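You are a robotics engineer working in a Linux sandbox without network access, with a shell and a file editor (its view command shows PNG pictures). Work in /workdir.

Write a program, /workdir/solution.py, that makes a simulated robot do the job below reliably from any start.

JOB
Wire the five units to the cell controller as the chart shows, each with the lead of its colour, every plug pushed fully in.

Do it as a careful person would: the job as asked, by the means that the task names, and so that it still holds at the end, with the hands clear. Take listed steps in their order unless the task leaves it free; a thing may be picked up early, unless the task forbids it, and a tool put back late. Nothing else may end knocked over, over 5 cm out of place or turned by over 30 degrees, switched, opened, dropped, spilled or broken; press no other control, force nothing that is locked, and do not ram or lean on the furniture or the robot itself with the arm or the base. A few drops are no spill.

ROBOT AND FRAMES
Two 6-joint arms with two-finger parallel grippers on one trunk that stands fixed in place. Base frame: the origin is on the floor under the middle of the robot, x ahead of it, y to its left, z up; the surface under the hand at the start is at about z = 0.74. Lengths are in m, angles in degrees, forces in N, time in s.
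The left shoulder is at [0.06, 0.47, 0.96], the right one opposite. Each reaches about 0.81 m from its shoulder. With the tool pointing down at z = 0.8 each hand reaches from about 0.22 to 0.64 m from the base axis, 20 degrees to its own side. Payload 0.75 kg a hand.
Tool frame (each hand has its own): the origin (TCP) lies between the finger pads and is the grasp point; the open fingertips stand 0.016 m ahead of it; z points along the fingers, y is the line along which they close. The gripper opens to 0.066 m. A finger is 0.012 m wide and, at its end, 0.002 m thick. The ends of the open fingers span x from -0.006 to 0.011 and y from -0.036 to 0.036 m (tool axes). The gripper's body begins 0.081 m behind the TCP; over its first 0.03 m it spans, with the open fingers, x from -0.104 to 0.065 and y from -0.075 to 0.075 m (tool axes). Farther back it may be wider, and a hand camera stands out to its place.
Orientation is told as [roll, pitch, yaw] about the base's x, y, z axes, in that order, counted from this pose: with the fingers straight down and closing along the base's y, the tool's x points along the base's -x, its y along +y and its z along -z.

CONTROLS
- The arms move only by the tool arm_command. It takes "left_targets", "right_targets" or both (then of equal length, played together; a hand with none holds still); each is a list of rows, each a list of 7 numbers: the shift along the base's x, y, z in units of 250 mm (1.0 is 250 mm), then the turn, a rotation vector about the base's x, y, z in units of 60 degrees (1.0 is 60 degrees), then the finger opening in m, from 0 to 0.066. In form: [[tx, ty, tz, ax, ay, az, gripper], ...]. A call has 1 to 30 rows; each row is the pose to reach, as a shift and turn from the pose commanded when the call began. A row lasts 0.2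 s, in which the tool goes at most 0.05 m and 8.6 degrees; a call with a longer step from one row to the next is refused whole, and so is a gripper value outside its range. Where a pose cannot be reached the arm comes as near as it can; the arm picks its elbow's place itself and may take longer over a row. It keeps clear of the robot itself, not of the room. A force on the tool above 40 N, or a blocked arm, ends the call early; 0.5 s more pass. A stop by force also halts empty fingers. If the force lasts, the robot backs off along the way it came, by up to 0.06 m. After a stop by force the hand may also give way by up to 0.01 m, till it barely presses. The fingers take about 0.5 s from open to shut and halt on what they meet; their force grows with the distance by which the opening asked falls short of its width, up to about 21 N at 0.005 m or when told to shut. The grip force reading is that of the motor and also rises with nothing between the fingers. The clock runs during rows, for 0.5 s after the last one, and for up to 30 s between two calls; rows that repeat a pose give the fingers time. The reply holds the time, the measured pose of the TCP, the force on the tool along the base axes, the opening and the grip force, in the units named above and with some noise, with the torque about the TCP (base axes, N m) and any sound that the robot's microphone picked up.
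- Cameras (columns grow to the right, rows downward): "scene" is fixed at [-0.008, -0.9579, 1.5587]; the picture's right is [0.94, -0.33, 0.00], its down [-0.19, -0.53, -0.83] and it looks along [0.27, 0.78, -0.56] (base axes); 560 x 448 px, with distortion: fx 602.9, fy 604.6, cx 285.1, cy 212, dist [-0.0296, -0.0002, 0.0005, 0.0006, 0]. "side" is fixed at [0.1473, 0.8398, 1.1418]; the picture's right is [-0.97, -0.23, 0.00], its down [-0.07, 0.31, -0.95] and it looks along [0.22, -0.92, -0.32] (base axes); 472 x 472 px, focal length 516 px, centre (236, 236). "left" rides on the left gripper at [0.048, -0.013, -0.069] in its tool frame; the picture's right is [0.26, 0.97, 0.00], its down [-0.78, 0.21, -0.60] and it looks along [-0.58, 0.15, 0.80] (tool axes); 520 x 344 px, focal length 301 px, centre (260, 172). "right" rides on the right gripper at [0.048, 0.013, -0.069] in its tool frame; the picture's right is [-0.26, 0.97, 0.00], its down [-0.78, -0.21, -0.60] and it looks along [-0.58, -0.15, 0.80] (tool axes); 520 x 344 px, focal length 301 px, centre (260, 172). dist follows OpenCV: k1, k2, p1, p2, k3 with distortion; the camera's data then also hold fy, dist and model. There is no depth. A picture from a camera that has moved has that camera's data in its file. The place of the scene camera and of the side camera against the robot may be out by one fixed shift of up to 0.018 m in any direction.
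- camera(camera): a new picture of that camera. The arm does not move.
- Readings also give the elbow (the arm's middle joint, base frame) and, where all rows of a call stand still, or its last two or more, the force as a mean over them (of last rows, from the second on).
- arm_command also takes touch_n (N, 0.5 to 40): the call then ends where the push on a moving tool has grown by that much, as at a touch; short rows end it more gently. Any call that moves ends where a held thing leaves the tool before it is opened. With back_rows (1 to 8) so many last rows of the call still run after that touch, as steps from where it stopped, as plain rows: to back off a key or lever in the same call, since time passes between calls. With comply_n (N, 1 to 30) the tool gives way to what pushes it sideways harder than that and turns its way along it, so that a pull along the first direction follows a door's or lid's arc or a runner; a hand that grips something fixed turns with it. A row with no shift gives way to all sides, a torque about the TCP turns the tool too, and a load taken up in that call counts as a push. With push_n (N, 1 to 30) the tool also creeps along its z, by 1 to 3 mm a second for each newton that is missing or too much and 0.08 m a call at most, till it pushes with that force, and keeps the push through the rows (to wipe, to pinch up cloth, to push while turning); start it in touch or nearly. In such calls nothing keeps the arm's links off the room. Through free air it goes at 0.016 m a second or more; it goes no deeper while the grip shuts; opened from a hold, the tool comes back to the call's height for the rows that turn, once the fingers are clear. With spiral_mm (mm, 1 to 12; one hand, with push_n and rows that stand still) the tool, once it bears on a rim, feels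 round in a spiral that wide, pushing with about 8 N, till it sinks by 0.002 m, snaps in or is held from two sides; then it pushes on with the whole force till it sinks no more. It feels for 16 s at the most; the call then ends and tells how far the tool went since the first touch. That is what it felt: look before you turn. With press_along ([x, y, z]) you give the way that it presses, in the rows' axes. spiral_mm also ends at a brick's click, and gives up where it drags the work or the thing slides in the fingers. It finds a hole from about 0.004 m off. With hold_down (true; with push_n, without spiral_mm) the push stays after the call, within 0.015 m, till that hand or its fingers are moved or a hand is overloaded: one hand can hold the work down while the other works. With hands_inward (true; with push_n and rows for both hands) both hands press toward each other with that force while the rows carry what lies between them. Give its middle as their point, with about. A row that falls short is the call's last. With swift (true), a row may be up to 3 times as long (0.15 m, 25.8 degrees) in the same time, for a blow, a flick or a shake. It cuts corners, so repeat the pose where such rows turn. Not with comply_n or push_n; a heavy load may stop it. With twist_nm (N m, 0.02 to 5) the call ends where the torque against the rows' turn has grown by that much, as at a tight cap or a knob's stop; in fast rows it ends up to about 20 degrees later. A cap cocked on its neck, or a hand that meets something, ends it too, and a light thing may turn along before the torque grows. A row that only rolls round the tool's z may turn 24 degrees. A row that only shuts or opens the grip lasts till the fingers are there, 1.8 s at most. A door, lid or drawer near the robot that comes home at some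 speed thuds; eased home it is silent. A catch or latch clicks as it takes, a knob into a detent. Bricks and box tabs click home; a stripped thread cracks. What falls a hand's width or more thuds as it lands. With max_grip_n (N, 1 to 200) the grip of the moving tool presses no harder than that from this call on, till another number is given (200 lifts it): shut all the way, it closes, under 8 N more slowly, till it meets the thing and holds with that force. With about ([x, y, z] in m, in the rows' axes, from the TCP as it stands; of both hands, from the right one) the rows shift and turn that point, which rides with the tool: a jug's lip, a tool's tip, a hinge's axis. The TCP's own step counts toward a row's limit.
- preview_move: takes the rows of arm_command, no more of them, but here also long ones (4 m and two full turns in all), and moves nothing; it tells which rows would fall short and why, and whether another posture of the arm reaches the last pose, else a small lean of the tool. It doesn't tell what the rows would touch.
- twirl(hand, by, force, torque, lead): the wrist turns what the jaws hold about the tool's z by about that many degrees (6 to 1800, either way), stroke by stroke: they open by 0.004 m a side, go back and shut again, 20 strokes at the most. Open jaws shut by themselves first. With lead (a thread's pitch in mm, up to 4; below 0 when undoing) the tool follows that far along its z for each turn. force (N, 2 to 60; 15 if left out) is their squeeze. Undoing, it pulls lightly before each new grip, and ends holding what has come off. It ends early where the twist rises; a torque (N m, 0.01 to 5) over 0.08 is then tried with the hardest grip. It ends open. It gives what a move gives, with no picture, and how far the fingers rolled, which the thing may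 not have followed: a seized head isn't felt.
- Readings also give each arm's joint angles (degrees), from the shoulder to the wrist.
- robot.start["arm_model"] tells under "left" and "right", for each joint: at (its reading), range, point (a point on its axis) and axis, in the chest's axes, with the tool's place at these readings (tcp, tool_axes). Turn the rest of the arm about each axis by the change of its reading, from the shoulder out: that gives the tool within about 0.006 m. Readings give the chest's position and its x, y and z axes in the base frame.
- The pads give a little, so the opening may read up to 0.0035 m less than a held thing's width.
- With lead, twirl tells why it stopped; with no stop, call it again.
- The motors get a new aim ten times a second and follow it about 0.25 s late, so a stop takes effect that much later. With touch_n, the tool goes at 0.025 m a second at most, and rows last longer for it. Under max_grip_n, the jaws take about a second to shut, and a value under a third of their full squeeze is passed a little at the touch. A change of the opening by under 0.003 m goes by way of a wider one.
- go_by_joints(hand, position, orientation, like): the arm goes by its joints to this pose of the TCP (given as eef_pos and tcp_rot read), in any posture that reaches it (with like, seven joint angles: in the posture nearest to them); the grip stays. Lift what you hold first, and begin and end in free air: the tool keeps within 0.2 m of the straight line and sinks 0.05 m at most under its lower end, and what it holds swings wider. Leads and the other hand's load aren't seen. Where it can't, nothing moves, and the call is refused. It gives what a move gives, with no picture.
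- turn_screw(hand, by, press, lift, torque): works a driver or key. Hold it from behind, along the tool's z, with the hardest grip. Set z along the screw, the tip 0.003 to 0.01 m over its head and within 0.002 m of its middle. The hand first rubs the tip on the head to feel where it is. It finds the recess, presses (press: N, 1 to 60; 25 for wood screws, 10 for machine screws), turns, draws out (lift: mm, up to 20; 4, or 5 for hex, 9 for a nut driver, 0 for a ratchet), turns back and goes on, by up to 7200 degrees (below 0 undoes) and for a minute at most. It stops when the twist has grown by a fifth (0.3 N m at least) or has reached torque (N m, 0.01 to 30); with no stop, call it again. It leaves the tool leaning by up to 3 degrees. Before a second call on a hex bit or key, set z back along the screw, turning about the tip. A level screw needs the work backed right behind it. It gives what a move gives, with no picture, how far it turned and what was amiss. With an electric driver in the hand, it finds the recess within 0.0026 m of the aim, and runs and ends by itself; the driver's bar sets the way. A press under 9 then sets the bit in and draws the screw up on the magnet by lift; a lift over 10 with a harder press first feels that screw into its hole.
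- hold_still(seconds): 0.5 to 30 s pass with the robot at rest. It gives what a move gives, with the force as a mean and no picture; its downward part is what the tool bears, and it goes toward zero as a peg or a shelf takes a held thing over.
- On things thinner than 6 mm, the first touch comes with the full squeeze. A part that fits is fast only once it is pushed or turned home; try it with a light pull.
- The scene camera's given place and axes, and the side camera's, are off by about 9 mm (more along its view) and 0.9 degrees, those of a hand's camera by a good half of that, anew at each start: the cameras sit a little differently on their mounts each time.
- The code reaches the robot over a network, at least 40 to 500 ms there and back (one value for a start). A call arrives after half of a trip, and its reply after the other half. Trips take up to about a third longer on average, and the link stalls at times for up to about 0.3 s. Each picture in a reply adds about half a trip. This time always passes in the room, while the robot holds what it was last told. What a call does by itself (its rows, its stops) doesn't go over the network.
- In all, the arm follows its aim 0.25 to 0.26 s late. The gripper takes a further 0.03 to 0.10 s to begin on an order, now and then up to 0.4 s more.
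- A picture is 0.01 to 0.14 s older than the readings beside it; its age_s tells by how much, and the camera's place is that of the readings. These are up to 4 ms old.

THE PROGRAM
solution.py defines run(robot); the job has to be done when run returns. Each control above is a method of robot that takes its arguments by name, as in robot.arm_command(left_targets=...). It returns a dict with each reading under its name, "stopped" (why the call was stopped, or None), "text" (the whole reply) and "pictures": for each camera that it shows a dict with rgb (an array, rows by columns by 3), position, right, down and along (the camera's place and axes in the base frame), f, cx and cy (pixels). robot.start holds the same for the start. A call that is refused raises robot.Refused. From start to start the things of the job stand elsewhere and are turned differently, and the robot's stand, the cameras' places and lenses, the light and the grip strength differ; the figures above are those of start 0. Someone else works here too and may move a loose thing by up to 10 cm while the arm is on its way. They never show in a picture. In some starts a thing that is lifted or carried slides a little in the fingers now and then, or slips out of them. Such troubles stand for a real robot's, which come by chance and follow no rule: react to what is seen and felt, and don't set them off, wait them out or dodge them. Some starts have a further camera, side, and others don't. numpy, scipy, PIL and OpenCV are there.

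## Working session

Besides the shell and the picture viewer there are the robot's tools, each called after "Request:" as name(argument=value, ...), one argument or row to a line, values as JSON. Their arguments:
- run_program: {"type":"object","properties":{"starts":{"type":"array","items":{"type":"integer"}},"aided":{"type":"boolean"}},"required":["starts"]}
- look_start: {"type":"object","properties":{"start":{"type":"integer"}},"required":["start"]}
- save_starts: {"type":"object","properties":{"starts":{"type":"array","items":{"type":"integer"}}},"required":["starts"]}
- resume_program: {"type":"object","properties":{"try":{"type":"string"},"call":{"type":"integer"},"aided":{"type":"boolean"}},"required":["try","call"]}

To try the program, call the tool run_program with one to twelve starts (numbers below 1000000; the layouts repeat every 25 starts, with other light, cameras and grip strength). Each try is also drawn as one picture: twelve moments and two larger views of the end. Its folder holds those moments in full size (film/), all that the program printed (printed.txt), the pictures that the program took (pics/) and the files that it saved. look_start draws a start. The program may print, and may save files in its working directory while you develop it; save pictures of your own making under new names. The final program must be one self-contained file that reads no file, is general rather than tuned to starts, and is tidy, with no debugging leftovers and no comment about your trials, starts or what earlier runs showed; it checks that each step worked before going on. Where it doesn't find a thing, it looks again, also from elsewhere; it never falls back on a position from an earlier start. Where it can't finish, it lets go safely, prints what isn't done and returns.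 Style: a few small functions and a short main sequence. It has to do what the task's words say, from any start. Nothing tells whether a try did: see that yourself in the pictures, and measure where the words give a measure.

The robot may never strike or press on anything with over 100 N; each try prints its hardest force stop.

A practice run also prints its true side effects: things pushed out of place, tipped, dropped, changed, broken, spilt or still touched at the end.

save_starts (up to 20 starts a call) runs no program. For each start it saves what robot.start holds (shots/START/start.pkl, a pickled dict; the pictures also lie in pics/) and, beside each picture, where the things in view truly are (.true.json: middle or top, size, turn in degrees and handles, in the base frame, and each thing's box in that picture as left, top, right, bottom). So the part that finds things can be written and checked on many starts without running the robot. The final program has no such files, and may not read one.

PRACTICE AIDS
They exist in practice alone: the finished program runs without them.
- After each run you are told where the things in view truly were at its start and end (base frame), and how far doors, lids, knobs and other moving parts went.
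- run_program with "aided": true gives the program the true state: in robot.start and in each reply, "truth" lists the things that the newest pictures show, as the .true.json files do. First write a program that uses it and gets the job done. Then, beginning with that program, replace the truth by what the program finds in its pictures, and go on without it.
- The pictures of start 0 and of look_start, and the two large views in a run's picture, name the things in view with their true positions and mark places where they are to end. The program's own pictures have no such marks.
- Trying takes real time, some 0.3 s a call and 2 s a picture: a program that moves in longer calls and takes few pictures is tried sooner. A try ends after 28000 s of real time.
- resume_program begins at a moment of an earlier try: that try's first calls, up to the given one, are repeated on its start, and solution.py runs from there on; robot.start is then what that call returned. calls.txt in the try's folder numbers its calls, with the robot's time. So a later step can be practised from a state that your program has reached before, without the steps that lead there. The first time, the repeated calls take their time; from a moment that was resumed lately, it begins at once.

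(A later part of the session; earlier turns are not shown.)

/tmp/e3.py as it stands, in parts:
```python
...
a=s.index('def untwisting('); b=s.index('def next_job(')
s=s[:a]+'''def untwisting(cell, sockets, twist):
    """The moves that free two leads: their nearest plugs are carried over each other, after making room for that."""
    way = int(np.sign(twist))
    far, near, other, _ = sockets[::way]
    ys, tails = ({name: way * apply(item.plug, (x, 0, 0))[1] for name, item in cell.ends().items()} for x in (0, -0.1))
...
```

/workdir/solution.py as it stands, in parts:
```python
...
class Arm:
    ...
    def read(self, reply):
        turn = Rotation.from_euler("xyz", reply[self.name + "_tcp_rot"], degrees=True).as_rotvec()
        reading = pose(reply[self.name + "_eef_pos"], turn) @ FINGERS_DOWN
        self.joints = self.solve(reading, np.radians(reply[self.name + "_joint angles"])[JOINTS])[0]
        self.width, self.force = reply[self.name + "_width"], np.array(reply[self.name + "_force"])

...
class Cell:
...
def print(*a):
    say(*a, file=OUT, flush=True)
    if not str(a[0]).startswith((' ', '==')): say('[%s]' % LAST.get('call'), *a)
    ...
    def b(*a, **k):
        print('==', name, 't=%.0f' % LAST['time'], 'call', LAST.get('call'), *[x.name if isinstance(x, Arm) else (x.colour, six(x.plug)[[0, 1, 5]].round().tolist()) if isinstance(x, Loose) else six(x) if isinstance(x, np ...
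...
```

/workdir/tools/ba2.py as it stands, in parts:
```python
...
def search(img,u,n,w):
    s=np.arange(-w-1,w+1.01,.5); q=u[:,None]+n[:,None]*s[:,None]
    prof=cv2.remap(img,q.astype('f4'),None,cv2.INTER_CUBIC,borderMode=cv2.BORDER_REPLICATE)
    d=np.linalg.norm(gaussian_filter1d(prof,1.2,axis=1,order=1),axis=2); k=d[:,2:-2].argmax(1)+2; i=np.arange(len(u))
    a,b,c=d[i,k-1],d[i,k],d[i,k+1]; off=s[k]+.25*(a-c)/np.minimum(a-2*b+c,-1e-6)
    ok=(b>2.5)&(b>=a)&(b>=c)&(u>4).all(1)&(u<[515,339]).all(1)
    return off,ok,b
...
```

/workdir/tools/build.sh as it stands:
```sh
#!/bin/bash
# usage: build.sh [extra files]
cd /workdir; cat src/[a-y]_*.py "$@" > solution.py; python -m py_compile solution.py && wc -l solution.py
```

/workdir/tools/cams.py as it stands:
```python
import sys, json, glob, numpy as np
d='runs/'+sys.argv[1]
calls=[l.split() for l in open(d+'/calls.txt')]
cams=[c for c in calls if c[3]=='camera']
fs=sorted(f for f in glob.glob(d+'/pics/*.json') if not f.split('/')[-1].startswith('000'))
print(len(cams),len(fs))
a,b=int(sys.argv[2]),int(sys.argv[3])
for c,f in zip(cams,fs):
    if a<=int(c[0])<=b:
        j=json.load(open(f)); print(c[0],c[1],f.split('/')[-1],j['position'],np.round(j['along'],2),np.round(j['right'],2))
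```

View /workdir/view/a.png

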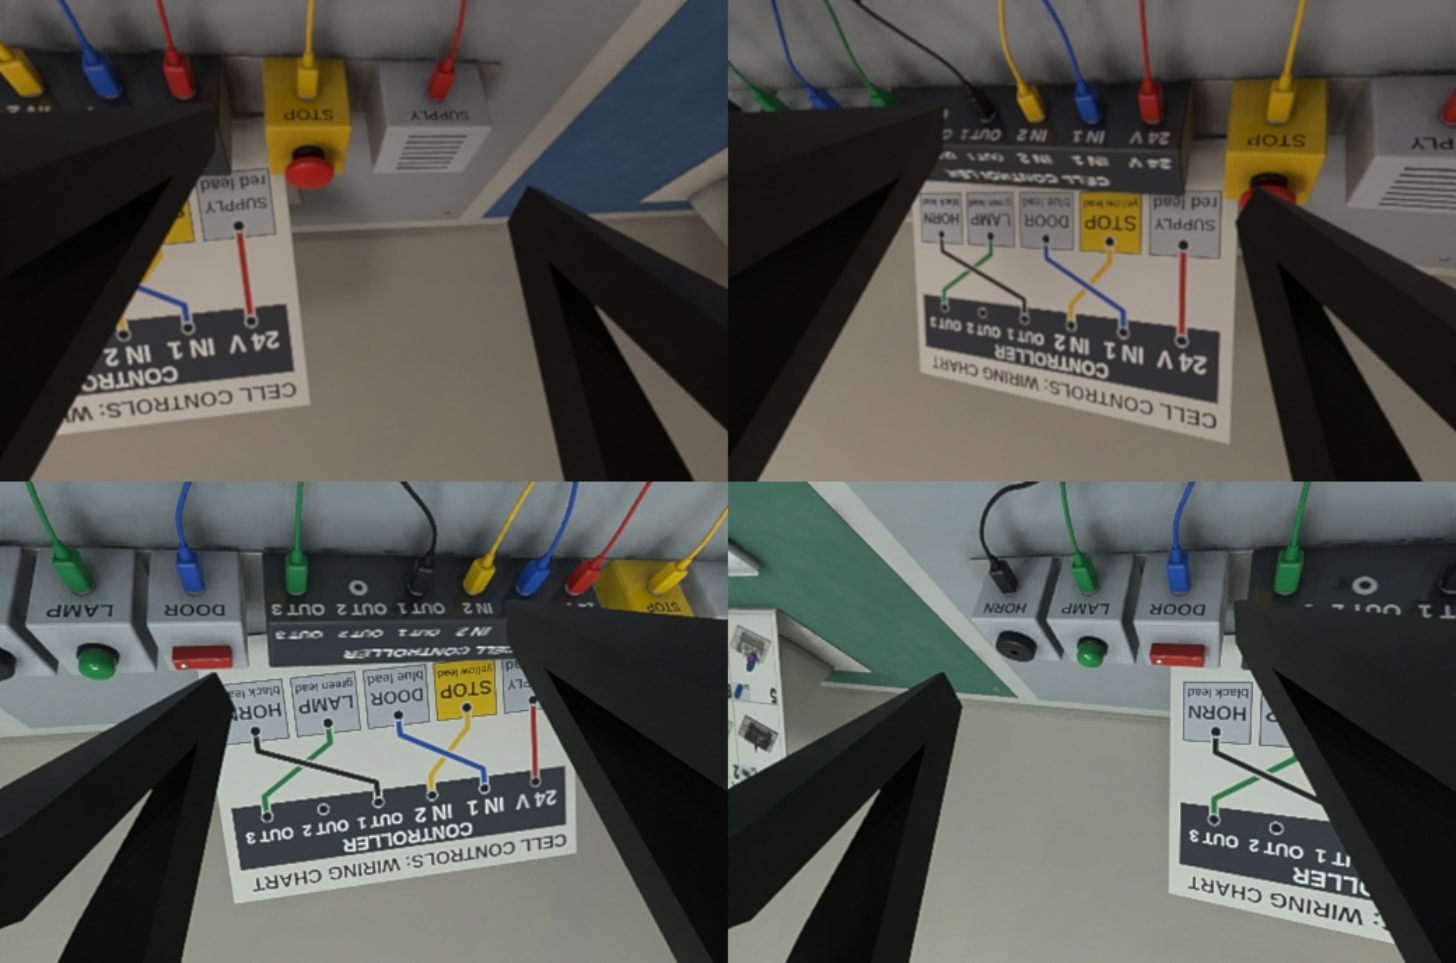

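```bash
cd /workdir && tools/build.sh && cp solution.py old/final_v33.py && cat > tools/tidy.py <<'E'
import ast,re,collections
s=open('solution.py').read(); t=ast.parse(s)
print('long',[i+1 for i,l in enumerate(s.split('\n')) if len(l)>120])
c=collections.Counter(re.findall(r'\w+',s))
names=[n.name for n in ast.walk(t) if isinstance(n,(ast.FunctionDef,ast.ClassDef))]+[n.id for b in t.body if isinstance(b,ast.Assign) for x in b.targets for n in ast.walk(x) if isinstance(n,ast.Name)]+[a.asname or a.name for b in t.body if isinstance(b,(ast.Import,ast.ImportFrom)) for a in b.names]
print('unused',[n for n in names if c[n]<2])
print('sus',[l.strip() for l in s.split('\n') if re.search(r'open\(|truth|pickle|imwrite|print\(|debug|TODO|trial|\bstart \d',l)])
print('longest',sorted(((n.end_lineno-n.lineno+1,n.name) for n in ast.walk(t) if isinstance(n,ast.FunctionDef)),reverse=True)[:5])
E
python tools/tidy.py
```

```text
1870 solution.py
long []
unused ['run']
sus ['print("A step failed:", trouble)', 'print("Not done:", trouble)']
longest [(30, 'free_spot'), (30, 'fit_equipment'), (25, 'wire_all'), (24, 'pick'), (23, 'move')]
```

Request:
run_program(
  starts=[422,423,424,425,426,427,428,429,430,431,432,433],
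)

```text
start 422: the program ran to its end; ended at 1351 s after 873 calls; force stops 3, the hardest at 50 N; side effects: none; picture: runs/037_start422/film.png
truly, at the start (base frame, m): blue lead middle [0.278, 0.138, 0.743]; blue plug middle [0.369, 0.239, 0.747], turned -57.0 degrees; blue plug middle [0.407, 0.18, 0.747], turned -57.0 degrees; red lead middle [0.362, 0.101, 0.743]; red plug middle [0.498, 0.093, 0.747], turned -108.0 degrees; red plug middle [0.476, 0.027, 0.747], turned -108.0 degrees; black lead middle [0.369, -0.056, 0.743]; black plug middle [0.5, -0.017, 0.747], turned -88.0 degrees; black plug middle [0.502, -0.087, 0.747], turned -88.0 degrees; yellow lead middle [0.29, -0.164, 0.743]; yellow plug middle [0.426, -0.166, 0.747], turned -106.0 degrees; yellow plug middle [0.407, -0.233, 0.747], turned -106.0 degrees; green lead middle [0.386, -0.447, 0.743]; green plug middle [0.47, -0.34, 0.747], turned -53.0 degrees; green plug middle [0.512, -0.396, 0.747], turned -53.0 degrees; wiring chart middle [0.749, -0.083, 0.873], turned -88.0 degrees
truly, at the end (base frame, m): blue lead middle [0.44, -0.147, 0.764]; blue plug middle [0.531, 0.005, 0.782], turned 90.0 degrees; blue plug middle [0.531, -0.27, 0.782], turned -90.0 degrees; red lead middle [0.449, 0.167, 0.772]; red plug middle [0.53, 0.055, 0.781], turned 83.0 degrees; red plug middle [0.53, 0.25, 0.782], turned -90.0 degrees; black lead middle [0.426, -0.256, 0.759]; black plug middle [0.531, -0.095, 0.782], turned -90.0 degrees; black plug middle [0.53, -0.42, 0.781], turned -90.0 degrees; yellow lead middle [0.405, 0.059, 0.755]; yellow plug middle [0.53, 0.145, 0.781], turned -91.0 degrees; yellow plug middle [0.53, -0.045, 0.781], turned -90.0 degrees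; green lead middle [0.403, -0.264, 0.753]; green plug middle [0.53, -0.195, 0.781], turned -90.0 degrees; green plug middle [0.53, -0.345, 0.781], turned -89.0 degrees
truly, parts that move: brown mailer right inner wall turns from 90 (shut) to 0 (open) degrees: 0 at the start, 0 to 0 on the way, 0 at the end
A step failed: the red plug lies the other way round
A step failed: the red plug lies the other way round
A step failed: the red plug lies the other way round
A step failed: the red lead is out of reach
A step failed: the red plug lies the other way round
A step failed: the red plug lies the other way round
A step failed: the blue plug is not where it was
A step failed: the blue plug is not where it was
A step failed: the blue plug could not be gripped
A step failed: the blue plug had to be moved by its lead
A step failed: the blue plug hangs nose down
A step failed: the blue plug could not be gripped
A step failed: the blue plug could not be gripped
A step failed: the blue plug could not be gripped
A step failed: the blue plug is not where it was
A step failed: the blue plug had to be moved by its lead
A step failed: the red plug is not where it was
A step failed: the blue plug hangs nose down

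start 423: the program ran to its end; ended at 782 s after 573 calls; force stops 0; side effects: none; picture: runs/037_start423/film.png
truly, at the start (base frame, m): blue lead middle [0.314, 0.199, 0.744]; blue plug middle [0.415, 0.292, 0.747], turned -61.0 degrees; blue plug middle [0.445, 0.23, 0.747], turned -64.0 degrees; red lead middle [0.29, 0.118, 0.745]; red plug middle [0.415, 0.166, 0.748], turned -82.0 degrees; red plug middle [0.428, 0.097, 0.747], turned -86.0 degrees; black lead middle [0.361, 0.106, 0.743]; black plug middle [0.497, 0.129, 0.747], turned -96.0 degrees; black plug middle [0.486, 0.06, 0.747], turned -91.0 degrees; yellow lead middle [0.298, -0.175, 0.743]; yellow plug middle [0.427, -0.134, 0.747], turned -87.0 degrees; yellow plug middle [0.431, -0.204, 0.747], turned -87.0 degrees; green lead middle [0.36, -0.274, 0.743]; green plug middle [0.502, -0.257, 0.747], turned -117.0 degrees; green plug middle [0.47, -0.319, 0.747], turned -117.0 degrees
truly, at the end (base frame, m): blue lead middle [0.416, -0.075, 0.757]; blue plug middle [0.53, 0.055, 0.781], turned -90.0 degrees; blue plug middle [0.53, -0.22, 0.781], turned -89.0 degrees; red lead middle [0.405, 0.196, 0.756]; red plug middle [0.531, 0.3, 0.781], turned -90.0 degrees; red plug middle [0.531, 0.105, 0.781], turned -90.0 degrees; black lead middle [0.426, -0.209, 0.756]; black plug middle [0.53, -0.045, 0.781], turned -89.0 degrees; black plug middle [0.53, -0.37, 0.781], turned -90.0 degrees; yellow lead middle [0.405, 0.093, 0.756]; yellow plug middle [0.53, 0.195, 0.781], turned -90.0 degrees; yellow plug middle [0.53, 0.005, 0.781], turned -90.0 degrees; green lead middle [0.407, -0.241, 0.753]; green plug middle [0.53, -0.145, 0.781], turned -89.0 degrees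; green plug middle [0.53, -0.295, 0.781], turned -90.0 degrees
truly, parts that move: brown mailer right inner wall turns from 90 (shut) to 0 (open) degrees: 0 at the start, 0 to 0 on the way, 0 at the end

start 424: the program ran to its end; ended at 1069 s after 650 calls; force stops 0; side effects: none; picture: runs/037_start424/film.png
truly, at the start (base frame, m): blue lead middle [0.268, 0.22, 0.743]; blue plug middle [0.346, 0.33, 0.748], turned -44.0 degrees; blue plug middle [0.392, 0.277, 0.747], turned -52.0 degrees; red lead middle [0.309, 0.235, 0.743]; red plug middle [0.443, 0.211, 0.747], turned -116.0 degrees; red plug middle [0.413, 0.147, 0.747], turned -113.0 degrees; black lead middle [0.369, -0.017, 0.743]; black plug middle [0.492, 0.039, 0.747], turned -85.0 degrees; black plug middle [0.504, -0.031, 0.747], turned -81.0 degrees; yellow lead middle [0.316, -0.042, 0.744]; yellow plug middle [0.447, -0.08, 0.747], turned -120.0 degrees; yellow plug middle [0.411, -0.14, 0.747], turned -119.0 degrees; green lead middle [0.385, -0.17, 0.743]; green plug middle [0.517, -0.201, 0.747], turned -119.0 degrees; green plug middle [0.485, -0.264, 0.747], turned -119.0 degrees
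truly, at the end (base frame, m): blue lead middle [0.415, -0.026, 0.757]; blue plug middle [0.53, 0.105, 0.781], turned -90.0 degrees; blue plug middle [0.53, -0.17, 0.781], turned -89.0 degrees; red lead middle [0.407, 0.265, 0.755]; red plug middle [0.531, 0.35, 0.782], turned -90.0 degrees; red plug middle [0.53, 0.155, 0.781], turned -90.0 degrees; black lead middle [0.427, -0.159, 0.758]; black plug middle [0.53, 0.005, 0.781], turned -90.0 degrees; black plug middle [0.531, -0.32, 0.782], turned -90.0 degrees; yellow lead middle [0.405, 0.142, 0.755]; yellow plug middle [0.53, 0.245, 0.781], turned -90.0 degrees; yellow plug middle [0.53, 0.055, 0.781], turned -90.0 degrees; green lead middle [0.403, -0.179, 0.753]; green plug middle [0.53, -0.095, 0.781], turned -89.0 degrees; green plug middle [0.53, -0.245, 0.781], turned -89.0 degrees
truly, parts that move: brown mailer right inner wall turns from 90 (shut) to 0 (open) degrees: 0 at the start, 0 to 0 on the way, 0 at the end
A step failed: the yellow plug could not be gripped

start 425: the program ran to its end; ended at 872 s after 560 calls; force stops 0; side effects: none; picture: runs/037_start425/film.png
truly, at the start (base frame, m): blue lead middle [0.335, 0.336, 0.743]; blue plug middle [0.468, 0.364, 0.747], turned -93.0 degrees; blue plug middle [0.464, 0.294, 0.747], turned -93.0 degrees; red lead middle [0.285, 0.129, 0.743]; red plug middle [0.397, 0.206, 0.747], turned -70.0 degrees; red plug middle [0.421, 0.14, 0.747], turned -70.0 degrees; black lead middle [0.319, 0.011, 0.743]; black plug middle [0.446, 0.06, 0.747], turned -83.0 degrees; black plug middle [0.454, -0.009, 0.747], turned -88.0 degrees; yellow lead middle [0.334, -0.071, 0.743]; yellow plug middle [0.47, -0.067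, 0.747], turned -102.0 degrees; yellow plug middle [0.454, -0.135, 0.747], turned -103.0 degrees; green lead middle [0.319, -0.281, 0.743]; green plug middle [0.441, -0.22, 0.747], turned -79.0 degrees; green plug middle [0.455, -0.289, 0.747], turned -79.0 degrees; wiring chart middle [0.722, -0.021, 0.873], turned -94.0 degrees
truly, at the end (base frame, m): blue lead middle [0.365, -0.026, 0.757]; blue plug middle [0.481, 0.105, 0.782], turned -90.0 degrees; blue plug middle [0.48, -0.17, 0.781], turned -90.0 degrees; red lead middle [0.355, 0.246, 0.756]; red plug middle [0.48, 0.35, 0.781], turned -90.0 degrees; red plug middle [0.481, 0.155, 0.782], turned -90.0 degrees; black lead middle [0.376, -0.157, 0.759]; black plug middle [0.48, 0.005, 0.782], turned -90.0 degrees; black plug middle [0.48, -0.32, 0.781], turned -90.0 degrees; yellow lead middle [0.355, 0.143, 0.756]; yellow plug middle [0.481, 0.245, 0.782], turned -91.0 degrees; yellow plug middle [0.48, 0.055, 0.781], turned -90.0 degrees; green lead middle [0.353, -0.165, 0.753]; green plug middle [0.48, -0.095, 0.781], turned -90.0 degrees; green plug middle [0.48, -0.245, 0.781], turned -89.0 degrees
truly, parts that move: brown mailer right inner wall turns from 90 (shut) to 0 (open) degrees: 0 at the start, 0 to 0 on the way, 0 at the end

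start 426: the program ran to its end; ended at 858 s after 524 calls; force stops 0; side effects: none; picture: runs/037_start426/film.png
truly, at the start (base frame, m): blue lead middle [0.27, 0.347, 0.743]; blue plug middle [0.391, 0.408, 0.747], turned -78.0 degrees; blue plug middle [0.406, 0.339, 0.747], turned -78.0 degrees; red lead middle [0.292, 0.141, 0.744]; red plug middle [0.412, 0.207, 0.747], turned -71.0 degrees; red plug middle [0.428, 0.139, 0.747], turned -74.0 degrees; black lead middle [0.27, 0.053, 0.743]; black plug middle [0.406, 0.043, 0.747], turned -104.0 degrees; black plug middle [0.384, -0.023, 0.747], turned -110.0 degrees; yellow lead middle [0.332, 0.003, 0.743]; yellow plug middle [0.467, -0.029, 0.747], turned -116.0 degrees; yellow plug middle [0.432, -0.089, 0.747], turned -118.0 degrees; green lead middle [0.323, -0.169, 0.743]; green plug middle [0.458, -0.187, 0.747], turned -113.0 degrees; green plug middle [0.431, -0.252, 0.747], turned -113.0 degrees; wiring chart middle [0.711, 0.029, 0.873], turned -99.0 degrees
truly, at the end (base frame, m): blue lead middle [0.365, -0.024, 0.757]; blue plug middle [0.48, 0.105, 0.781], turned -90.0 degrees; blue plug middle [0.48, -0.17, 0.781], turned -90.0 degrees; red lead middle [0.355, 0.246, 0.757]; red plug middle [0.481, 0.35, 0.782], turned -90.0 degrees; red plug middle [0.481, 0.155, 0.782], turned -90.0 degrees; black lead middle [0.376, -0.157, 0.76]; black plug middle [0.481, 0.005, 0.782], turned -90.0 degrees; black plug middle [0.481, -0.32, 0.782], turned -90.0 degrees; yellow lead middle [0.355, 0.158, 0.756]; yellow plug middle [0.48, 0.245, 0.781], turned -90.0 degrees; yellow plug middle [0.481, 0.055, 0.781], turned -90.0 degrees; green lead middle [0.353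, -0.178, 0.754]; green plug middle [0.48, -0.095, 0.781], turned -89.0 degrees; green plug middle [0.48, -0.245, 0.781], turned -90.0 degrees
truly, parts that move: brown mailer right inner wall turns from 90 (shut) to 0 (open) degrees: 0 at the start, 0 to 0 on the way, 0 at the end

start 427: the program ran to its end; ended at 1030 s after 662 calls; force stops 0; side effects: none; picture: runs/037_start427/film.png
truly, at the start (base frame, m): blue lead middle [0.273, 0.205, 0.743]; blue plug middle [0.378, 0.292, 0.747], turned -64.0 degrees; blue plug middle [0.407, 0.227, 0.747], turned -66.0 degrees; red lead middle [0.298, 0.117, 0.744]; red plug middle [0.446, 0.175, 0.747], turned -79.0 degrees; red plug middle [0.406, 0.101, 0.747], turned -69.0 degrees; black lead middle [0.35, 0.016, 0.743]; black plug middle [0.484, 0.029, 0.747], turned -91.0 degrees; black plug middle [0.477, -0.038, 0.747], turned -104.0 degrees; yellow lead middle [0.321, -0.187, 0.743]; yellow plug middle [0.456, -0.167, 0.747], turned -97.0 degrees; yellow plug middle [0.448, -0.236, 0.747], turned -97.0 degrees; green lead middle [0.302, -0.386, 0.743]; green plug middle [0.422, -0.32, 0.747], turned -76.0 degrees; green plug middle [0.438, -0.388, 0.747], turned -76.0 degrees; wiring chart middle [0.771, 0.099, 0.873], turned -95.0 degrees
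truly, at the end (base frame, m): blue lead middle [0.425, -0.059, 0.761]; blue plug middle [0.53, -0.22, 0.781], turned -89.0 degrees; blue plug middle [0.531, 0.055, 0.782], turned -91.0 degrees; red lead middle [0.406, 0.212, 0.756]; red plug middle [0.531, 0.3, 0.782], turned -91.0 degrees; red plug middle [0.53, 0.105, 0.782], turned -91.0 degrees; black lead middle [0.426, -0.207, 0.759]; black plug middle [0.53, -0.044, 0.782], turned -93.0 degrees; black plug middle [0.531, -0.37, 0.782], turned -90.0 degrees; yellow lead middle [0.405, 0.095, 0.756]; yellow plug middle [0.53, 0.195, 0.782], turned -91.0 degrees; yellow plug middle [0.53, 0.005, 0.781], turned -90.0 degrees; green lead middle [0.403, -0.214, 0.754]; green plug middle [0.53, -0.145, 0.781], turned -89.0 degrees; green plug middle [0.53, -0.295, 0.781], turned -89.0 degrees
truly, parts that move: brown mailer right inner wall turns from 90 (shut) to 0 (open) degrees: 0 at the start, 0 to 0 on the way, 0 at the end

start 428: the program ran to its end; ended at 1058 s after 688 calls; force stops 0; side effects: none; picture: runs/037_start428/film.png
truly, at the start (base frame, m): blue lead middle [0.31, 0.21, 0.744]; blue plug middle [0.429, 0.275, 0.747], turned -76.0 degrees; blue plug middle [0.447, 0.207, 0.747], turned -78.0 degrees; red lead middle [0.336, 0.151, 0.743]; red plug middle [0.468, 0.116, 0.747], turned -120.0 degrees; red plug middle [0.432, 0.055, 0.747], turned -119.0 degrees; black lead middle [0.385, -0.117, 0.744]; black plug middle [0.499, -0.047, 0.747], turned -71.0 degrees; black plug middle [0.521, -0.113, 0.747], turned -71.0 degrees; yellow lead middle [0.275, -0.107, 0.742]; yellow plug middle [0.406, -0.07, 0.747], turned -89.0 degrees; yellow plug middle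 [0.407, -0.14, 0.747], turned -89.0 degrees; green lead middle [0.337, -0.448, 0.743]; green plug middle [0.422, -0.341, 0.747], turned -53.0 degrees; green plug middle [0.464, -0.397, 0.747], turned -53.0 degrees; wiring chart middle [0.76, 0.036, 0.873], turned -82.0 degrees
truly, at the end (base frame, m): blue lead middle [0.416, -0.133, 0.76]; blue plug middle [0.531, 0.005, 0.781], turned -91.0 degrees; blue plug middle [0.531, -0.27, 0.781], turned -90.0 degrees; red lead middle [0.405, 0.147, 0.757]; red plug middle [0.531, 0.25, 0.782], turned -90.0 degrees; red plug middle [0.531, 0.055, 0.781], turned -90.0 degrees; black lead middle [0.429, -0.243, 0.759]; black plug middle [0.531, -0.095, 0.782], turned -90.0 degrees; black plug middle [0.53, -0.42, 0.781], turned -90.0 degrees; yellow lead middle [0.431, -0.004, 0.763]; yellow plug middle [0.53, -0.045, 0.781], turned 91.0 degrees; yellow plug middle [0.53, 0.145, 0.781], turned 89.0 degrees; green lead middle [0.403, -0.264, 0.753]; green plug middle [0.53, -0.195, 0.781], turned -90.0 degrees; green plug middle [0.53, -0.345, 0.781], turned -90.0 degrees
A step failed: the yellow plug could not be gripped
A step failed: the yellow plug could not be gripped
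A step failed: the yellow plug could not be gripped
A step failed: the yellow plug had to be moved by its lead
A step failed: the yellow plug could not be gripped
A step failed: the yellow plug could not be gripped

start 429: the program ran to its end; ended at 1127 s after 683 calls; force stops 0; side effects: none; picture: runs/037_start429/film.png
truly, at the start (base frame, m): blue lead middle [0.345, 0.177, 0.743]; blue plug middle [0.443, 0.272, 0.747], turned -63.0 degrees; blue plug middle [0.477, 0.211, 0.748], turned -62.0 degrees; red lead middle [0.354, 0.148, 0.743]; red plug middle [0.49, 0.152, 0.747], turned -102.0 degrees; red plug middle [0.474, 0.083, 0.747], turned -102.0 degrees; black lead middle [0.32, -0.049, 0.743]; black plug middle [0.455, -0.03, 0.747], turned -97.0 degrees; black plug middle [0.447, -0.1, 0.747], turned -97.0 degrees; yellow lead middle [0.332, -0.197, 0.743]; yellow plug middle [0.455, -0.14, 0.747], turned -80.0 degrees; yellow plug middle [0.467, -0.209, 0.748], turned -79.0 degrees; green lead middle [0.369, -0.264, 0.743]; green plug middle [0.505, -0.284, 0.747], turned -114.0 degrees; green plug middle [0.476, -0.348, 0.747], turned -113.0 degrees
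truly, at the end (base frame, m): blue lead middle [0.414, -0.08, 0.756]; blue plug middle [0.53, 0.055, 0.781], turned -90.0 degrees; blue plug middle [0.53, -0.22, 0.781], turned -89.0 degrees; red lead middle [0.405, 0.207, 0.756]; red plug middle [0.531, 0.3, 0.781], turned -90.0 degrees; red plug middle [0.53, 0.105, 0.781], turned -90.0 degrees; black lead middle [0.426, -0.207, 0.759]; black plug middle [0.531, -0.045, 0.782], turned -90.0 degrees; black plug middle [0.531, -0.37, 0.782], turned -90.0 degrees; yellow lead middle [0.406, 0.086, 0.756]; yellow plug middle [0.531, 0.195, 0.782], turned -90.0 degrees; yellow plug middle [0.53, 0.005, 0.781], turned 85.0 degrees; green lead middle [0.403, -0.213, 0.754]; green plug middle [0.53, -0.145, 0.781], turned -90.0 degrees; green plug middle [0.53, -0.295, 0.781], turned -89.0 degrees
truly, parts that move: brown mailer right inner wall turns from 90 (shut) to 0 (open) degrees: 0 at the start, 0 to 0 on the way, 0 at the end

start 430: the program ran to its end; ended at 708 s after 459 calls; force stops 0; side effects: none; picture: runs/037_start430/film.png
truly, at the start (base frame, m): blue lead middle [0.316, 0.312, 0.743]; blue plug middle [0.447, 0.276, 0.747], turned -120.0 degrees; blue plug middle [0.412, 0.215, 0.747], turned -120.0 degrees; red lead middle [0.334, 0.035, 0.744]; red plug middle [0.467, 0.07, 0.747], turned -92.0 degrees; red plug middle [0.465, 0.0, 0.747], turned -93.0 degrees; black lead middle [0.344, -0.043, 0.743]; black plug middle [0.474, -0.081, 0.747], turned -120.0 degrees; black plug middle [0.438, -0.141, 0.747], turned -121.0 degrees; yellow lead middle [0.369, -0.185, 0.743]; yellow plug middle [0.508, -0.169, 0.747], turned -94.0 degrees; yellow plug middle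 [0.491, -0.239, 0.747], turned -94.0 degrees; green lead middle [0.388, -0.306, 0.743]; green plug middle [0.522, -0.326, 0.747], turned -111.0 degrees; green plug middle [0.495, -0.39, 0.747], turned -114.0 degrees
truly, at the end (base frame, m): blue lead middle [0.415, -0.13, 0.757]; blue plug middle [0.531, 0.005, 0.782], turned -91.0 degrees; blue plug middle [0.531, -0.27, 0.781], turned -90.0 degrees; red lead middle [0.405, 0.159, 0.756]; red plug middle [0.53, 0.25, 0.781], turned -90.0 degrees; red plug middle [0.531, 0.055, 0.782], turned -91.0 degrees; black lead middle [0.426, -0.256, 0.759]; black plug middle [0.53, -0.095, 0.782], turned -91.0 degrees; black plug middle [0.53, -0.42, 0.781], turned -90.0 degrees; yellow lead middle [0.405, 0.054, 0.756]; yellow plug middle [0.53, 0.145, 0.781], turned -90.0 degrees; yellow plug middle [0.53, -0.045, 0.781], turned -89.0 degrees; green lead middle [0.403, -0.264, 0.754]; green plug middle [0.531, -0.195, 0.781], turned -90.0 degrees; green plug middle [0.53, -0.345, 0.781], turned -89.0 degrees
truly, parts that move: brown mailer right inner wall turns from 90 (shut) to 0 (open) degrees: 0 at the start, 0 to 0 on the way, 0 at the end

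start 431: the program ran to its end; ended at 773 s after 588 calls; force stops 0; side effects: none; picture: runs/037_start431/film.png
truly, at the start (base frame, m): blue lead middle [0.3, 0.402, 0.743]; blue plug middle [0.436, 0.402, 0.747], turned -105.0 degrees; blue plug middle [0.418, 0.335, 0.747], turned -105.0 degrees; red lead middle [0.365, 0.149, 0.743]; red plug middle [0.461, 0.245, 0.747], turned -59.0 degrees; red plug middle [0.496, 0.187, 0.747], turned -64.0 degrees; black lead middle [0.373, 0.081, 0.744]; black plug middle [0.508, 0.102, 0.747], turned -98.0 degrees; black plug middle [0.5, 0.032, 0.747], turned -96.0 degrees; yellow lead middle [0.3, 0.029, 0.744]; yellow plug middle [0.427, 0.073, 0.747], turned -85.0 degrees; yellow plug middle [0.436, 0.004, 0.747], turned -87.0 degrees; green lead middle [0.383, -0.087, 0.743]; green plug middle [0.519, -0.078, 0.747], turned -101.0 degrees; green plug middle [0.505, -0.147, 0.747], turned -101.0 degrees
truly, at the end (base frame, m): blue lead middle [0.416, 0.023, 0.758]; blue plug middle [0.531, 0.155, 0.782], turned -108.0 degrees; blue plug middle [0.53, -0.12, 0.781], turned -89.0 degrees; red lead middle [0.405, 0.296, 0.757]; red plug middle [0.531, 0.4, 0.782], turned -90.0 degrees; red plug middle [0.531, 0.205, 0.782], turned -90.0 degrees; black lead middle [0.426, -0.106, 0.76]; black plug middle [0.531, 0.055, 0.782], turned -90.0 degrees; black plug middle [0.531, -0.27, 0.781], turned -90.0 degrees; yellow lead middle [0.405, 0.205, 0.757]; yellow plug middle [0.531, 0.295, 0.782], turned -90.0 degrees; yellow plug middle [0.531, 0.105, 0.782], turned -90.0 degrees; green lead middle [0.404, -0.111, 0.754]; green plug middle [0.531, -0.045, 0.782], turned -90.0 degrees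; green plug middle [0.53, -0.195, 0.781], turned -90.0 degrees

start 432: the program ran to its end; ended at 891 s after 568 calls; force stops 1, the hardest at 40 N; side effects: none; picture: runs/037_start432/film.png
truly, at the start (base frame, m): blue lead middle [0.293, 0.273, 0.743]; blue plug middle [0.426, 0.302, 0.747], turned -93.0 degrees; blue plug middle [0.423, 0.232, 0.747], turned -93.0 degrees; red lead middle [0.281, 0.123, 0.743]; red plug middle [0.412, 0.162, 0.747], turned -88.0 degrees; red plug middle [0.412, 0.092, 0.748], turned -89.0 degrees; black lead middle [0.351, 0.026, 0.743]; black plug middle [0.485, 0.007, 0.747], turned -114.0 degrees; black plug middle [0.458, -0.057, 0.747], turned -116.0 degrees; yellow lead middle [0.326, -0.218, 0.743]; yellow plug middle [0.456, -0.179, 0.747], turned -88.0 degrees; yellow plug middle [0.458, -0.249, 0.747], turned -88.0 degrees; green lead middle [0.274, -0.382, 0.743]; green plug middle [0.382, -0.299, 0.747], turned -67.0 degrees; green plug middle [0.409, -0.364, 0.747], turned -67.0 degrees
truly, at the end (base frame, m): blue lead middle [0.415, -0.081, 0.758]; blue plug middle [0.531, 0.055, 0.782], turned -90.0 degrees; blue plug middle [0.53, -0.22, 0.781], turned -89.0 degrees; red lead middle [0.405, 0.195, 0.756]; red plug middle [0.53, 0.3, 0.781], turned -90.0 degrees; red plug middle [0.53, 0.105, 0.781], turned -90.0 degrees; black lead middle [0.425, -0.206, 0.76]; black plug middle [0.53, -0.045, 0.782], turned -91.0 degrees; black plug middle [0.53, -0.37, 0.781], turned -90.0 degrees; yellow lead middle [0.405, 0.093, 0.755]; yellow plug middle [0.53, 0.195, 0.781], turned -91.0 degrees; yellow plug middle [0.531, 0.005, 0.781], turned -90.0 degrees; green lead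 middle [0.403, -0.231, 0.754]; green plug middle [0.53, -0.145, 0.781], turned -90.0 degrees; green plug middle [0.531, -0.295, 0.782], turned -90.0 degrees

start 433: the program ran to its end; ended at 1001 s after 754 calls; force stops 1, the hardest at 40 N; side effects: none; picture: runs/037_start433/film.png
truly, at the start (base frame, m): blue lead middle [0.312, 0.369, 0.743]; blue plug middle [0.447, 0.351, 0.747], turned -113.0 degrees; blue plug middle [0.42, 0.286, 0.747], turned -113.0 degrees; red lead middle [0.298, 0.202, 0.743]; red plug middle [0.431, 0.232, 0.747], turned -92.0 degrees; red plug middle [0.429, 0.162, 0.747], turned -92.0 degrees; black lead middle [0.374, 0.095, 0.743]; black plug middle [0.517, 0.108, 0.747], turned -120.0 degrees; black plug middle [0.482, 0.047, 0.747], turned -120.0 degrees; yellow lead middle [0.377, -0.085, 0.743]; yellow plug middle [0.489, -0.009, 0.747], turned -70.0 degrees; yellow plug middle [0.513, -0.074, 0.747], turned -71.0 degrees; green lead middle [0.361, -0.205, 0.743]; green plug middle [0.496, -0.184, 0.747], turned -96.0 degrees; green plug middle [0.488, -0.254, 0.747], turned -96.0 degrees
truly, at the end (base frame, m): blue lead middle [0.415, -0.025, 0.757]; blue plug middle [0.53, 0.105, 0.781], turned -90.0 degrees; blue plug middle [0.53, -0.17, 0.781], turned -90.0 degrees; red lead middle [0.405, 0.245, 0.755]; red plug middle [0.53, 0.35, 0.781], turned -90.0 degrees; red plug middle [0.53, 0.155, 0.781], turned -90.0 degrees; black lead middle [0.428, -0.163, 0.758]; black plug middle [0.531, 0.005, 0.782], turned -90.0 degrees; black plug middle [0.531, -0.32, 0.782], turned -90.0 degrees; yellow lead middle [0.405, 0.154, 0.754]; yellow plug middle [0.53, 0.245, 0.781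], turned -90.0 degrees; yellow plug middle [0.53, 0.055, 0.781], turned -90.0 degrees; green lead middle [0.403, -0.17, 0.753]; green plug middle [0.53, -0.095, 0.781], turned -89.0 degrees; green plug middle [0.53, -0.245, 0.781], turned -90.0 degrees
truly, parts that move: brown mailer right inner wall turns from 90 (shut) to 0 (open) degrees: 0 at the start, 0 to 0 on the way, 0 at the end
A step failed: the yellow plug could not be gripped
A step failed: the blue plug did not go into DOOR
```

View /workdir/runs/037_start422/film.png

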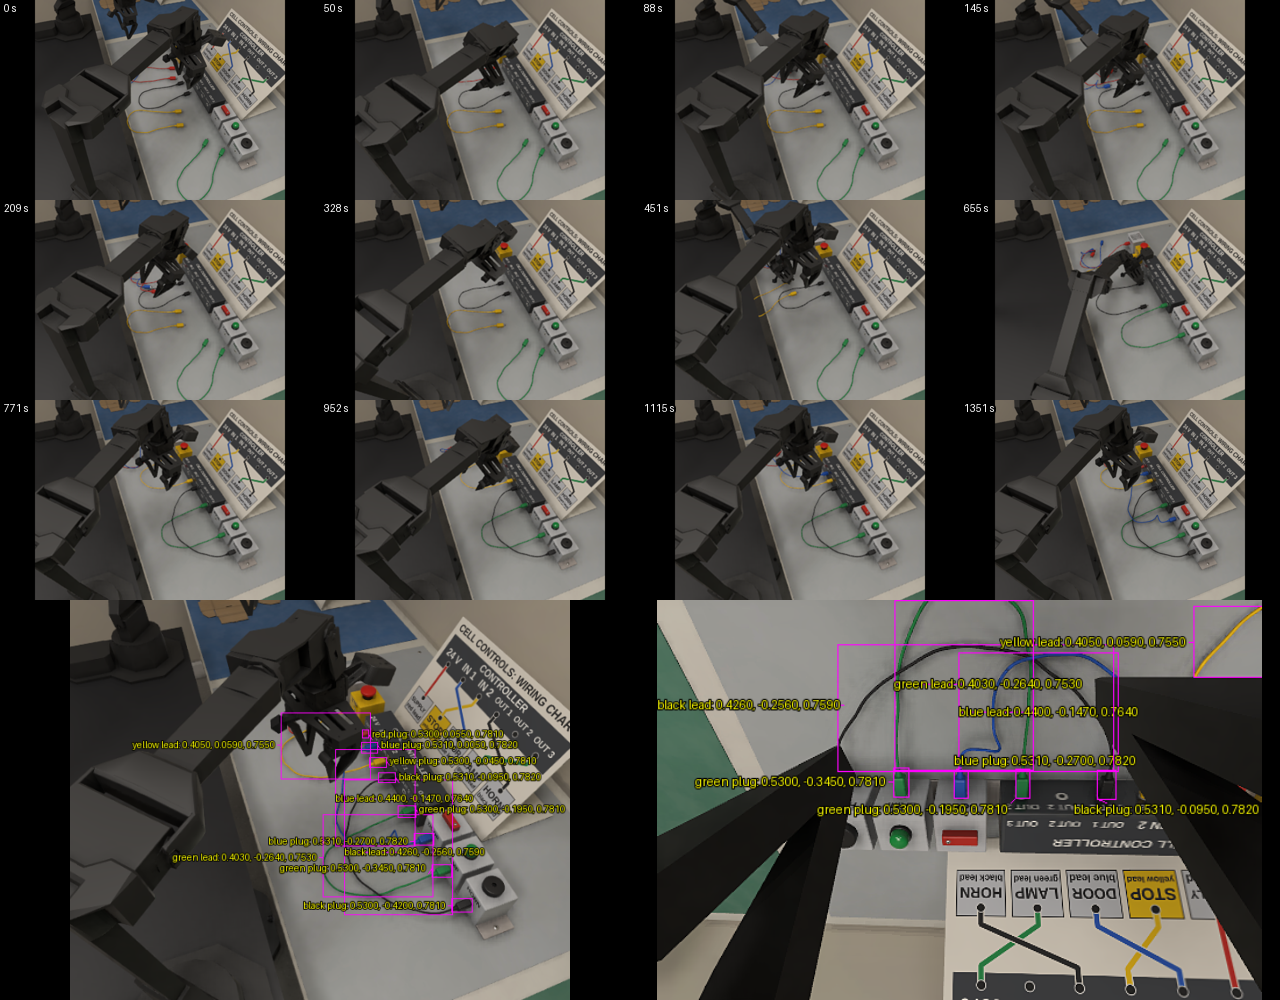

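```bash
cd /workdir && python tools/cams.py 037_start422 28 420 | awk '{print $1,$3,$4,$5,$6}' | sed 's/.json//; s/_left/L/; s/_right/R/' | tr -d '[],' | tr '\n' ';'; grep -n "def right_way_round" -A16 src/c_plug.py
```

```text
262    ;28 034R 0.2726 -0.2424 1.1336;30 036R 0.2718 -0.2457 1.1371;32 039L 0.281 0.26 1.1281;34 041R 0.2734 -0.2477 1.1418;36 044R 0.2749 -0.2457 1.1411;38 046R 0.272 -0.2422 1.1371;40 049L 0.2875 0.2604 1.1248;42 051L 0.2823 0.2608 1.1271;44 054L 0.3853 0.1258 0.8391;48 059L 0.4283 0.1053 0.819;54 066L 0.4124 0.1118 0.8341;56 069L 0.3369 0.0625 0.8336;63 078L 0.289 0.2619 1.1347;65 080L 0.2865 0.2599 1.1283;67 083L 0.3114 0.1283 0.8454;71 087L 0.3444 0.1367 0.8161;78 096L 0.3349 0.1295 0.8345;80 098L 0.2675 0.0202 0.8279;87 107L 0.2881 0.2592 1.132;89 109L 0.2877 0.2599 1.1235;91 112L 0.3322 0.0267 0.8349;95 116L 0.3573 0.0457 0.8204;101 123L 0.3516 0.0322 0.8352;103 126L 0.2854 -0.0388 0.819;110 134L 0.2894 0.2584 1.1386;112 136L 0.2856 0.2607 1.1295;114 138L 0.3028 0.1962 0.8631;118 143L 0.3268 0.2004 0.832;126 152L 0.3175 0.1937 0.8531;128 154L 0.374 0.3326 0.8474;135 162L 0.2879 0.2585 1.1225;137 165L 0.2851 0.2588 1.122;139 167L 0.2443 0.0544 0.8434;143 171L 0.2783 0.0299 0.827;150 179L 0.2648 0.0352 0.8384;153 183L 0.2836 0.2485 0.8426;160 190L 0.2948 0.2537 1.1285;162 193L 0.3676 0.0773 0.8329;166 197L 0.406 0.0473 0.8162;172 203L 0.393 0.0519 0.833;174 206L 0.4141 0.24 0.85;176 208L 0.4317 0.242 0.8327;179 211L 0.4435 0.2392 0.831;182 214L 0.4538 0.2398 0.8334;190 223R 0.2715 -0.2439 1.1372;192 225L 0.2888 0.2593 1.1237;194 228R 0.2682 -0.2437 1.1334;196 230R 0.2697 -0.244 1.1375;198 232L 0.3849 0.3534 0.8481;201 236L 0.26 0.1853 0.8479;204 239L 0.4048 0.3462 0.8438;206 242L 0.2885 0.2582 1.1234;208 244L 0.2617 0.1898 0.8493;211 247L 0.4041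 0.3469 0.8456;214 251R 0.2689 -0.243 1.134;216 253R 0.2719 -0.2468 1.1408;218 255R 0.3063 -0.1411 0.8186;222 259R 0.3582 -0.1395 0.803;228 266R 0.3431 -0.1356 0.8242;231 269R 0.2817 0.0467 0.8086;238 277R 0.2704 -0.2409 1.1438;240 279R 0.2698 -0.2478 1.1452;242 281R 0.3564 -0.1525 0.8496;246 285R 0.3838 -0.1749 0.8197;252 292R 0.3743 -0.1637 0.8371;254 294R 0.2903 -0.0337 0.8253;262 303L 0.2823 0.26 1.1244;264 305L 0.2497 0.0173 0.8431;268 309L 0.2918 0.0167 0.8171;276 318L 0.278 0.0124 0.8309;278 320L 0.4101 0.1381 0.8427;280 322L 0.4323 0.1349 0.8324;283 325L 0.4435 0.1345 0.8313;288 330L 0.4288 0.1357 0.8356;291 333L 0.4418 0.1363 0.831;294 336L 0.4496 0.1372 0.8311;298 341L 0.426 0.1377 0.8336;301 344L 0.4393 0.1365 0.8287;304 347L 0.4512 0.1365 0.8291;312 355R 0.2695 -0.2472 1.1427;314 357L 0.2829 0.2597 1.1262;316 360L 0.2505 0.0098 0.8401;320 364L 0.2879 -0.0178 0.8179;327 371L 0.2766 -0.0101 0.8324;329 373L 0.2823 0.021 0.833;337 382R 0.2684 -0.2475 1.1351;339 384R 0.3809 -0.3879 0.8627;343 388R 0.4137 -0.37 0.8279;349 394R 0.4015 -0.3808 0.849;351 396R 0.4154 -0.19 0.8463;353 398R 0.4405 -0.1932 0.8464;356 402R 0.4502 -0.1922 0.8422;359 405R 0.4599 -0.1924 0.8403;367 413R 0.266 -0.2435 1.1368;369 415R 0.4161 -0.4106 0.8617;373 419R 0.4522 -0.4068 0.8289;379 426R 0.4366 -0.4112 0.8485;381 428R 0.4121 -0.3391 0.8484;383 430R 0.4386 -0.3395 0.8428;386 433R 0.45 -0.3413 0.8388;389 436R 0.4587 -0.3411 0.8381;398 445R 0.2628 -0.2471 1.1382;400 447R 0.2665 -0.2449 1.1423;402 450R 0.3981 -0.0873 0.8433;406 454R 0.4349 -0.0824 0.8209;412 460R 0.4212 -0.0809 0.8398;414 462R 0.3908 -0.1453 0.8355;169:def right_way_round(view, colour, plug):
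170-    """Whether a lying plug's lead leaves it at the rear, as far as the picture tells."""
171-    rear, front = (sum(follow_lead(view, colour, way, 6)[1]) for way in (plug, end_for_end(plug)))
172-    return front < rear + 1.4
173-
174-
175-def lying_plugs(view, colour, least):
176-    """The plugs of a colour that lie on the table in this view and score more than least, as (pose, score)."""
177-    signs = (np.maximum(2 * view.likeness(colour), 1.2 * view.covered(colour)) - 1) * view.clear
178-    xs, ys = np.arange(-0.4, 0.05, MM), np.arange(-0.56, 0.56, MM)
179-    ground = view.matrix() @ np.array([[0, MM, xs[0]], [MM, 0, ys[0]], [0, 0, PLUG_HALF], [0, 0, 1]])
180-    plan = cv2.warpPerspective(signs, ground, (len(ys), len(xs)), flags=cv2.WARP_INVERSE_MAP | cv2.INTER_LINEAR)
181-    plan[~before_table(view, xs, PLUG_HALF)] = 0
182-    blobs = cv2.blur(plan, (11, 11)) - 0.7 * np.maximum(cv2.blur(plan, (61, 61)) + 0.3, 0)
183-    blobs[-50:] = blobs[:50] = blobs[:, -50:] = blobs[:, :50] = -1
184-    plugs = []
185-    for _ in range(4):
```

```bash
cd /workdir && cat > tools/sh.py <<'E'
import sys,glob,cv2,numpy as np
ims=[]
for n in sys.argv[2:]:
    f=glob.glob('runs/%s/pics/%03d_*.png'%(sys.argv[1],int(n)))[0]
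    im=cv2.imread(f); cv2.putText(im,n,(4,335),0,0.7,(0,255,255),2); ims.append(im)
while len(ims)%3: ims.append(ims[0]*0)
cv2.imwrite('view/a.png',np.vstack([np.hstack(ims[i:i+3]) for i in range(0,len(ims),3)]))
E
python tools/sh.py 037_start422 51 134 162 190 225 232 236 239 242; python tools/cams.py 037_start422 480 800 | awk '{print $1,$3,$4,$5,$6}' | sed 's/.json//; s/_left/L/; s/_right/R/' | tr -d '[],' | awk '{printf "%s %s %.2f %.2f %.2f;", $1,$2,$3,$4,$5}'
```

```text
262  0.00 0.00 0.00;482 532R 0.26 -0.25 1.15;484 535R 0.37 -0.14 0.86;488 539R 0.40 -0.14 0.83;495 546R 0.38 -0.14 0.85;497 548R 0.42 -0.41 0.85;499 550R 0.44 -0.41 0.84;502 553R 0.45 -0.41 0.84;505 556R 0.46 -0.41 0.84;515 567L 0.29 0.26 1.13;517 569L 0.29 0.26 1.12;519 571R 0.27 -0.24 1.14;521 573R 0.27 -0.24 1.14;523 575R 0.26 -0.24 1.13;525 577L 0.28 0.26 1.13;527 579R 0.27 -0.24 1.13;529 581R 0.27 -0.25 1.14;531 583R 0.27 -0.25 1.14;533 585L 0.28 0.26 1.13;535 587L 0.28 0.26 1.12;537 589L 0.24 0.22 0.84;541 594L 0.28 0.24 0.81;543 596L 0.30 0.26 1.13;545 598R 0.27 -0.24 1.13;547 600R 0.27 -0.24 1.14;549 602R 0.27 -0.24 1.13;551 604L 0.29 0.26 1.12;553 606R 0.27 -0.24 1.13;555 608R 0.27 -0.25 1.14;557 610R 0.27 -0.25 1.14;559 612L 0.28 0.26 1.12;561 614L 0.28 0.26 1.12;563 616L 0.25 0.23 0.85;567 621L 0.29 0.24 0.82;569 623L 0.29 0.26 1.13;571 625R 0.27 -0.24 1.14;573 627R 0.27 -0.25 1.14;575 629R 0.27 -0.24 1.13;577 631L 0.29 0.26 1.12;579 633R 0.27 -0.24 1.14;581 635R 0.27 -0.25 1.14;583 637R 0.27 -0.25 1.14;585 639L 0.28 0.26 1.12;587 641L 0.28 0.26 1.12;589 643L 0.24 0.24 0.84;593 647L 0.29 0.23 0.82;600 655L 0.29 0.25 1.13;602 657L 0.29 0.26 1.13;604 659L 0.30 0.32 0.88;615 670L 0.29 0.25 1.12;617 672L 0.29 0.25 1.12;619 674L 0.24 0.28 0.84;621 677L 0.29 0.25 1.12;623 679L 0.28 0.29 0.88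;627 683L 0.29 0.28 0.82;634 690L 0.29 0.25 1.13;636 692L 0.37 0.23 0.83;640 696L 0.40 0.27 0.81;648 704L 0.39 0.26 0.83;650 706L 0.40 0.01 0.82;652 709L 0.43 0.01 0.83;655 712L 0.44 0.01 0.83;658 715L 0.45 0.01 0.83;662 719L 0.43 0.01 0.83;665 722L 0.44 0.01 0.83;670 727L 0.42 0.01 0.83;673 730L 0.44 0.01 0.82;678 735L 0.43 0.01 0.84;681 738L 0.44 0.01 0.83;684 741L 0.45 0.01 0.83;691 748L 0.29 0.26 1.14;693 750L 0.28 0.26 1.13;695 753L 0.26 0.22 0.83;699 757L 0.30 0.24 0.82;706 764L 0.29 0.26 1.13;708 766R 0.27 -0.25 1.13;710 768R 0.27 -0.25 1.14;712 770R 0.27 -0.24 1.13;714 772L 0.28 0.26 1.12;716 774L 0.28 0.26 1.12;718 776L 0.27 0.21 0.83;722 780L 0.31 0.23 0.82;729 787L 0.29 0.26 1.13;731 790R 0.27 -0.24 1.13;733 792R 0.27 -0.25 1.14;735 794L 0.28 0.26 1.12;737 796L 0.41 0.34 0.83;739 798L 0.29 0.26 1.12;741 800R 0.27 -0.25 1.13;743 802R 0.27 -0.25 1.14;745 804R 0.27 -0.25 1.13;747 806L 0.28 0.26 1.13;749 808L 0.28 0.26 1.13;751 810L 0.25 0.27 0.88;761 820L 0.29 0.26 1.13;763 823L 0.28 0.26 1.12;765 825L 0.28 0.20 0.83;769 829L 0.33 0.23 0.81;777 837L 0.31 0.22 0.83;779 839L 0.28 -0.01 0.82;786 846L 0.27 0.17 0.85;788 848L 0.29 0.26 1.13;790 850R 0.27 -0.24 1.13;792 852R 0.27 -0.25 1.14;794 854R 0.27 -0.24 1.13;796 856L 0.28 0.26 1.13;798 859R 0.27 -0.24 1.14;800 861R 0.27 -0.25 1.14;
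```

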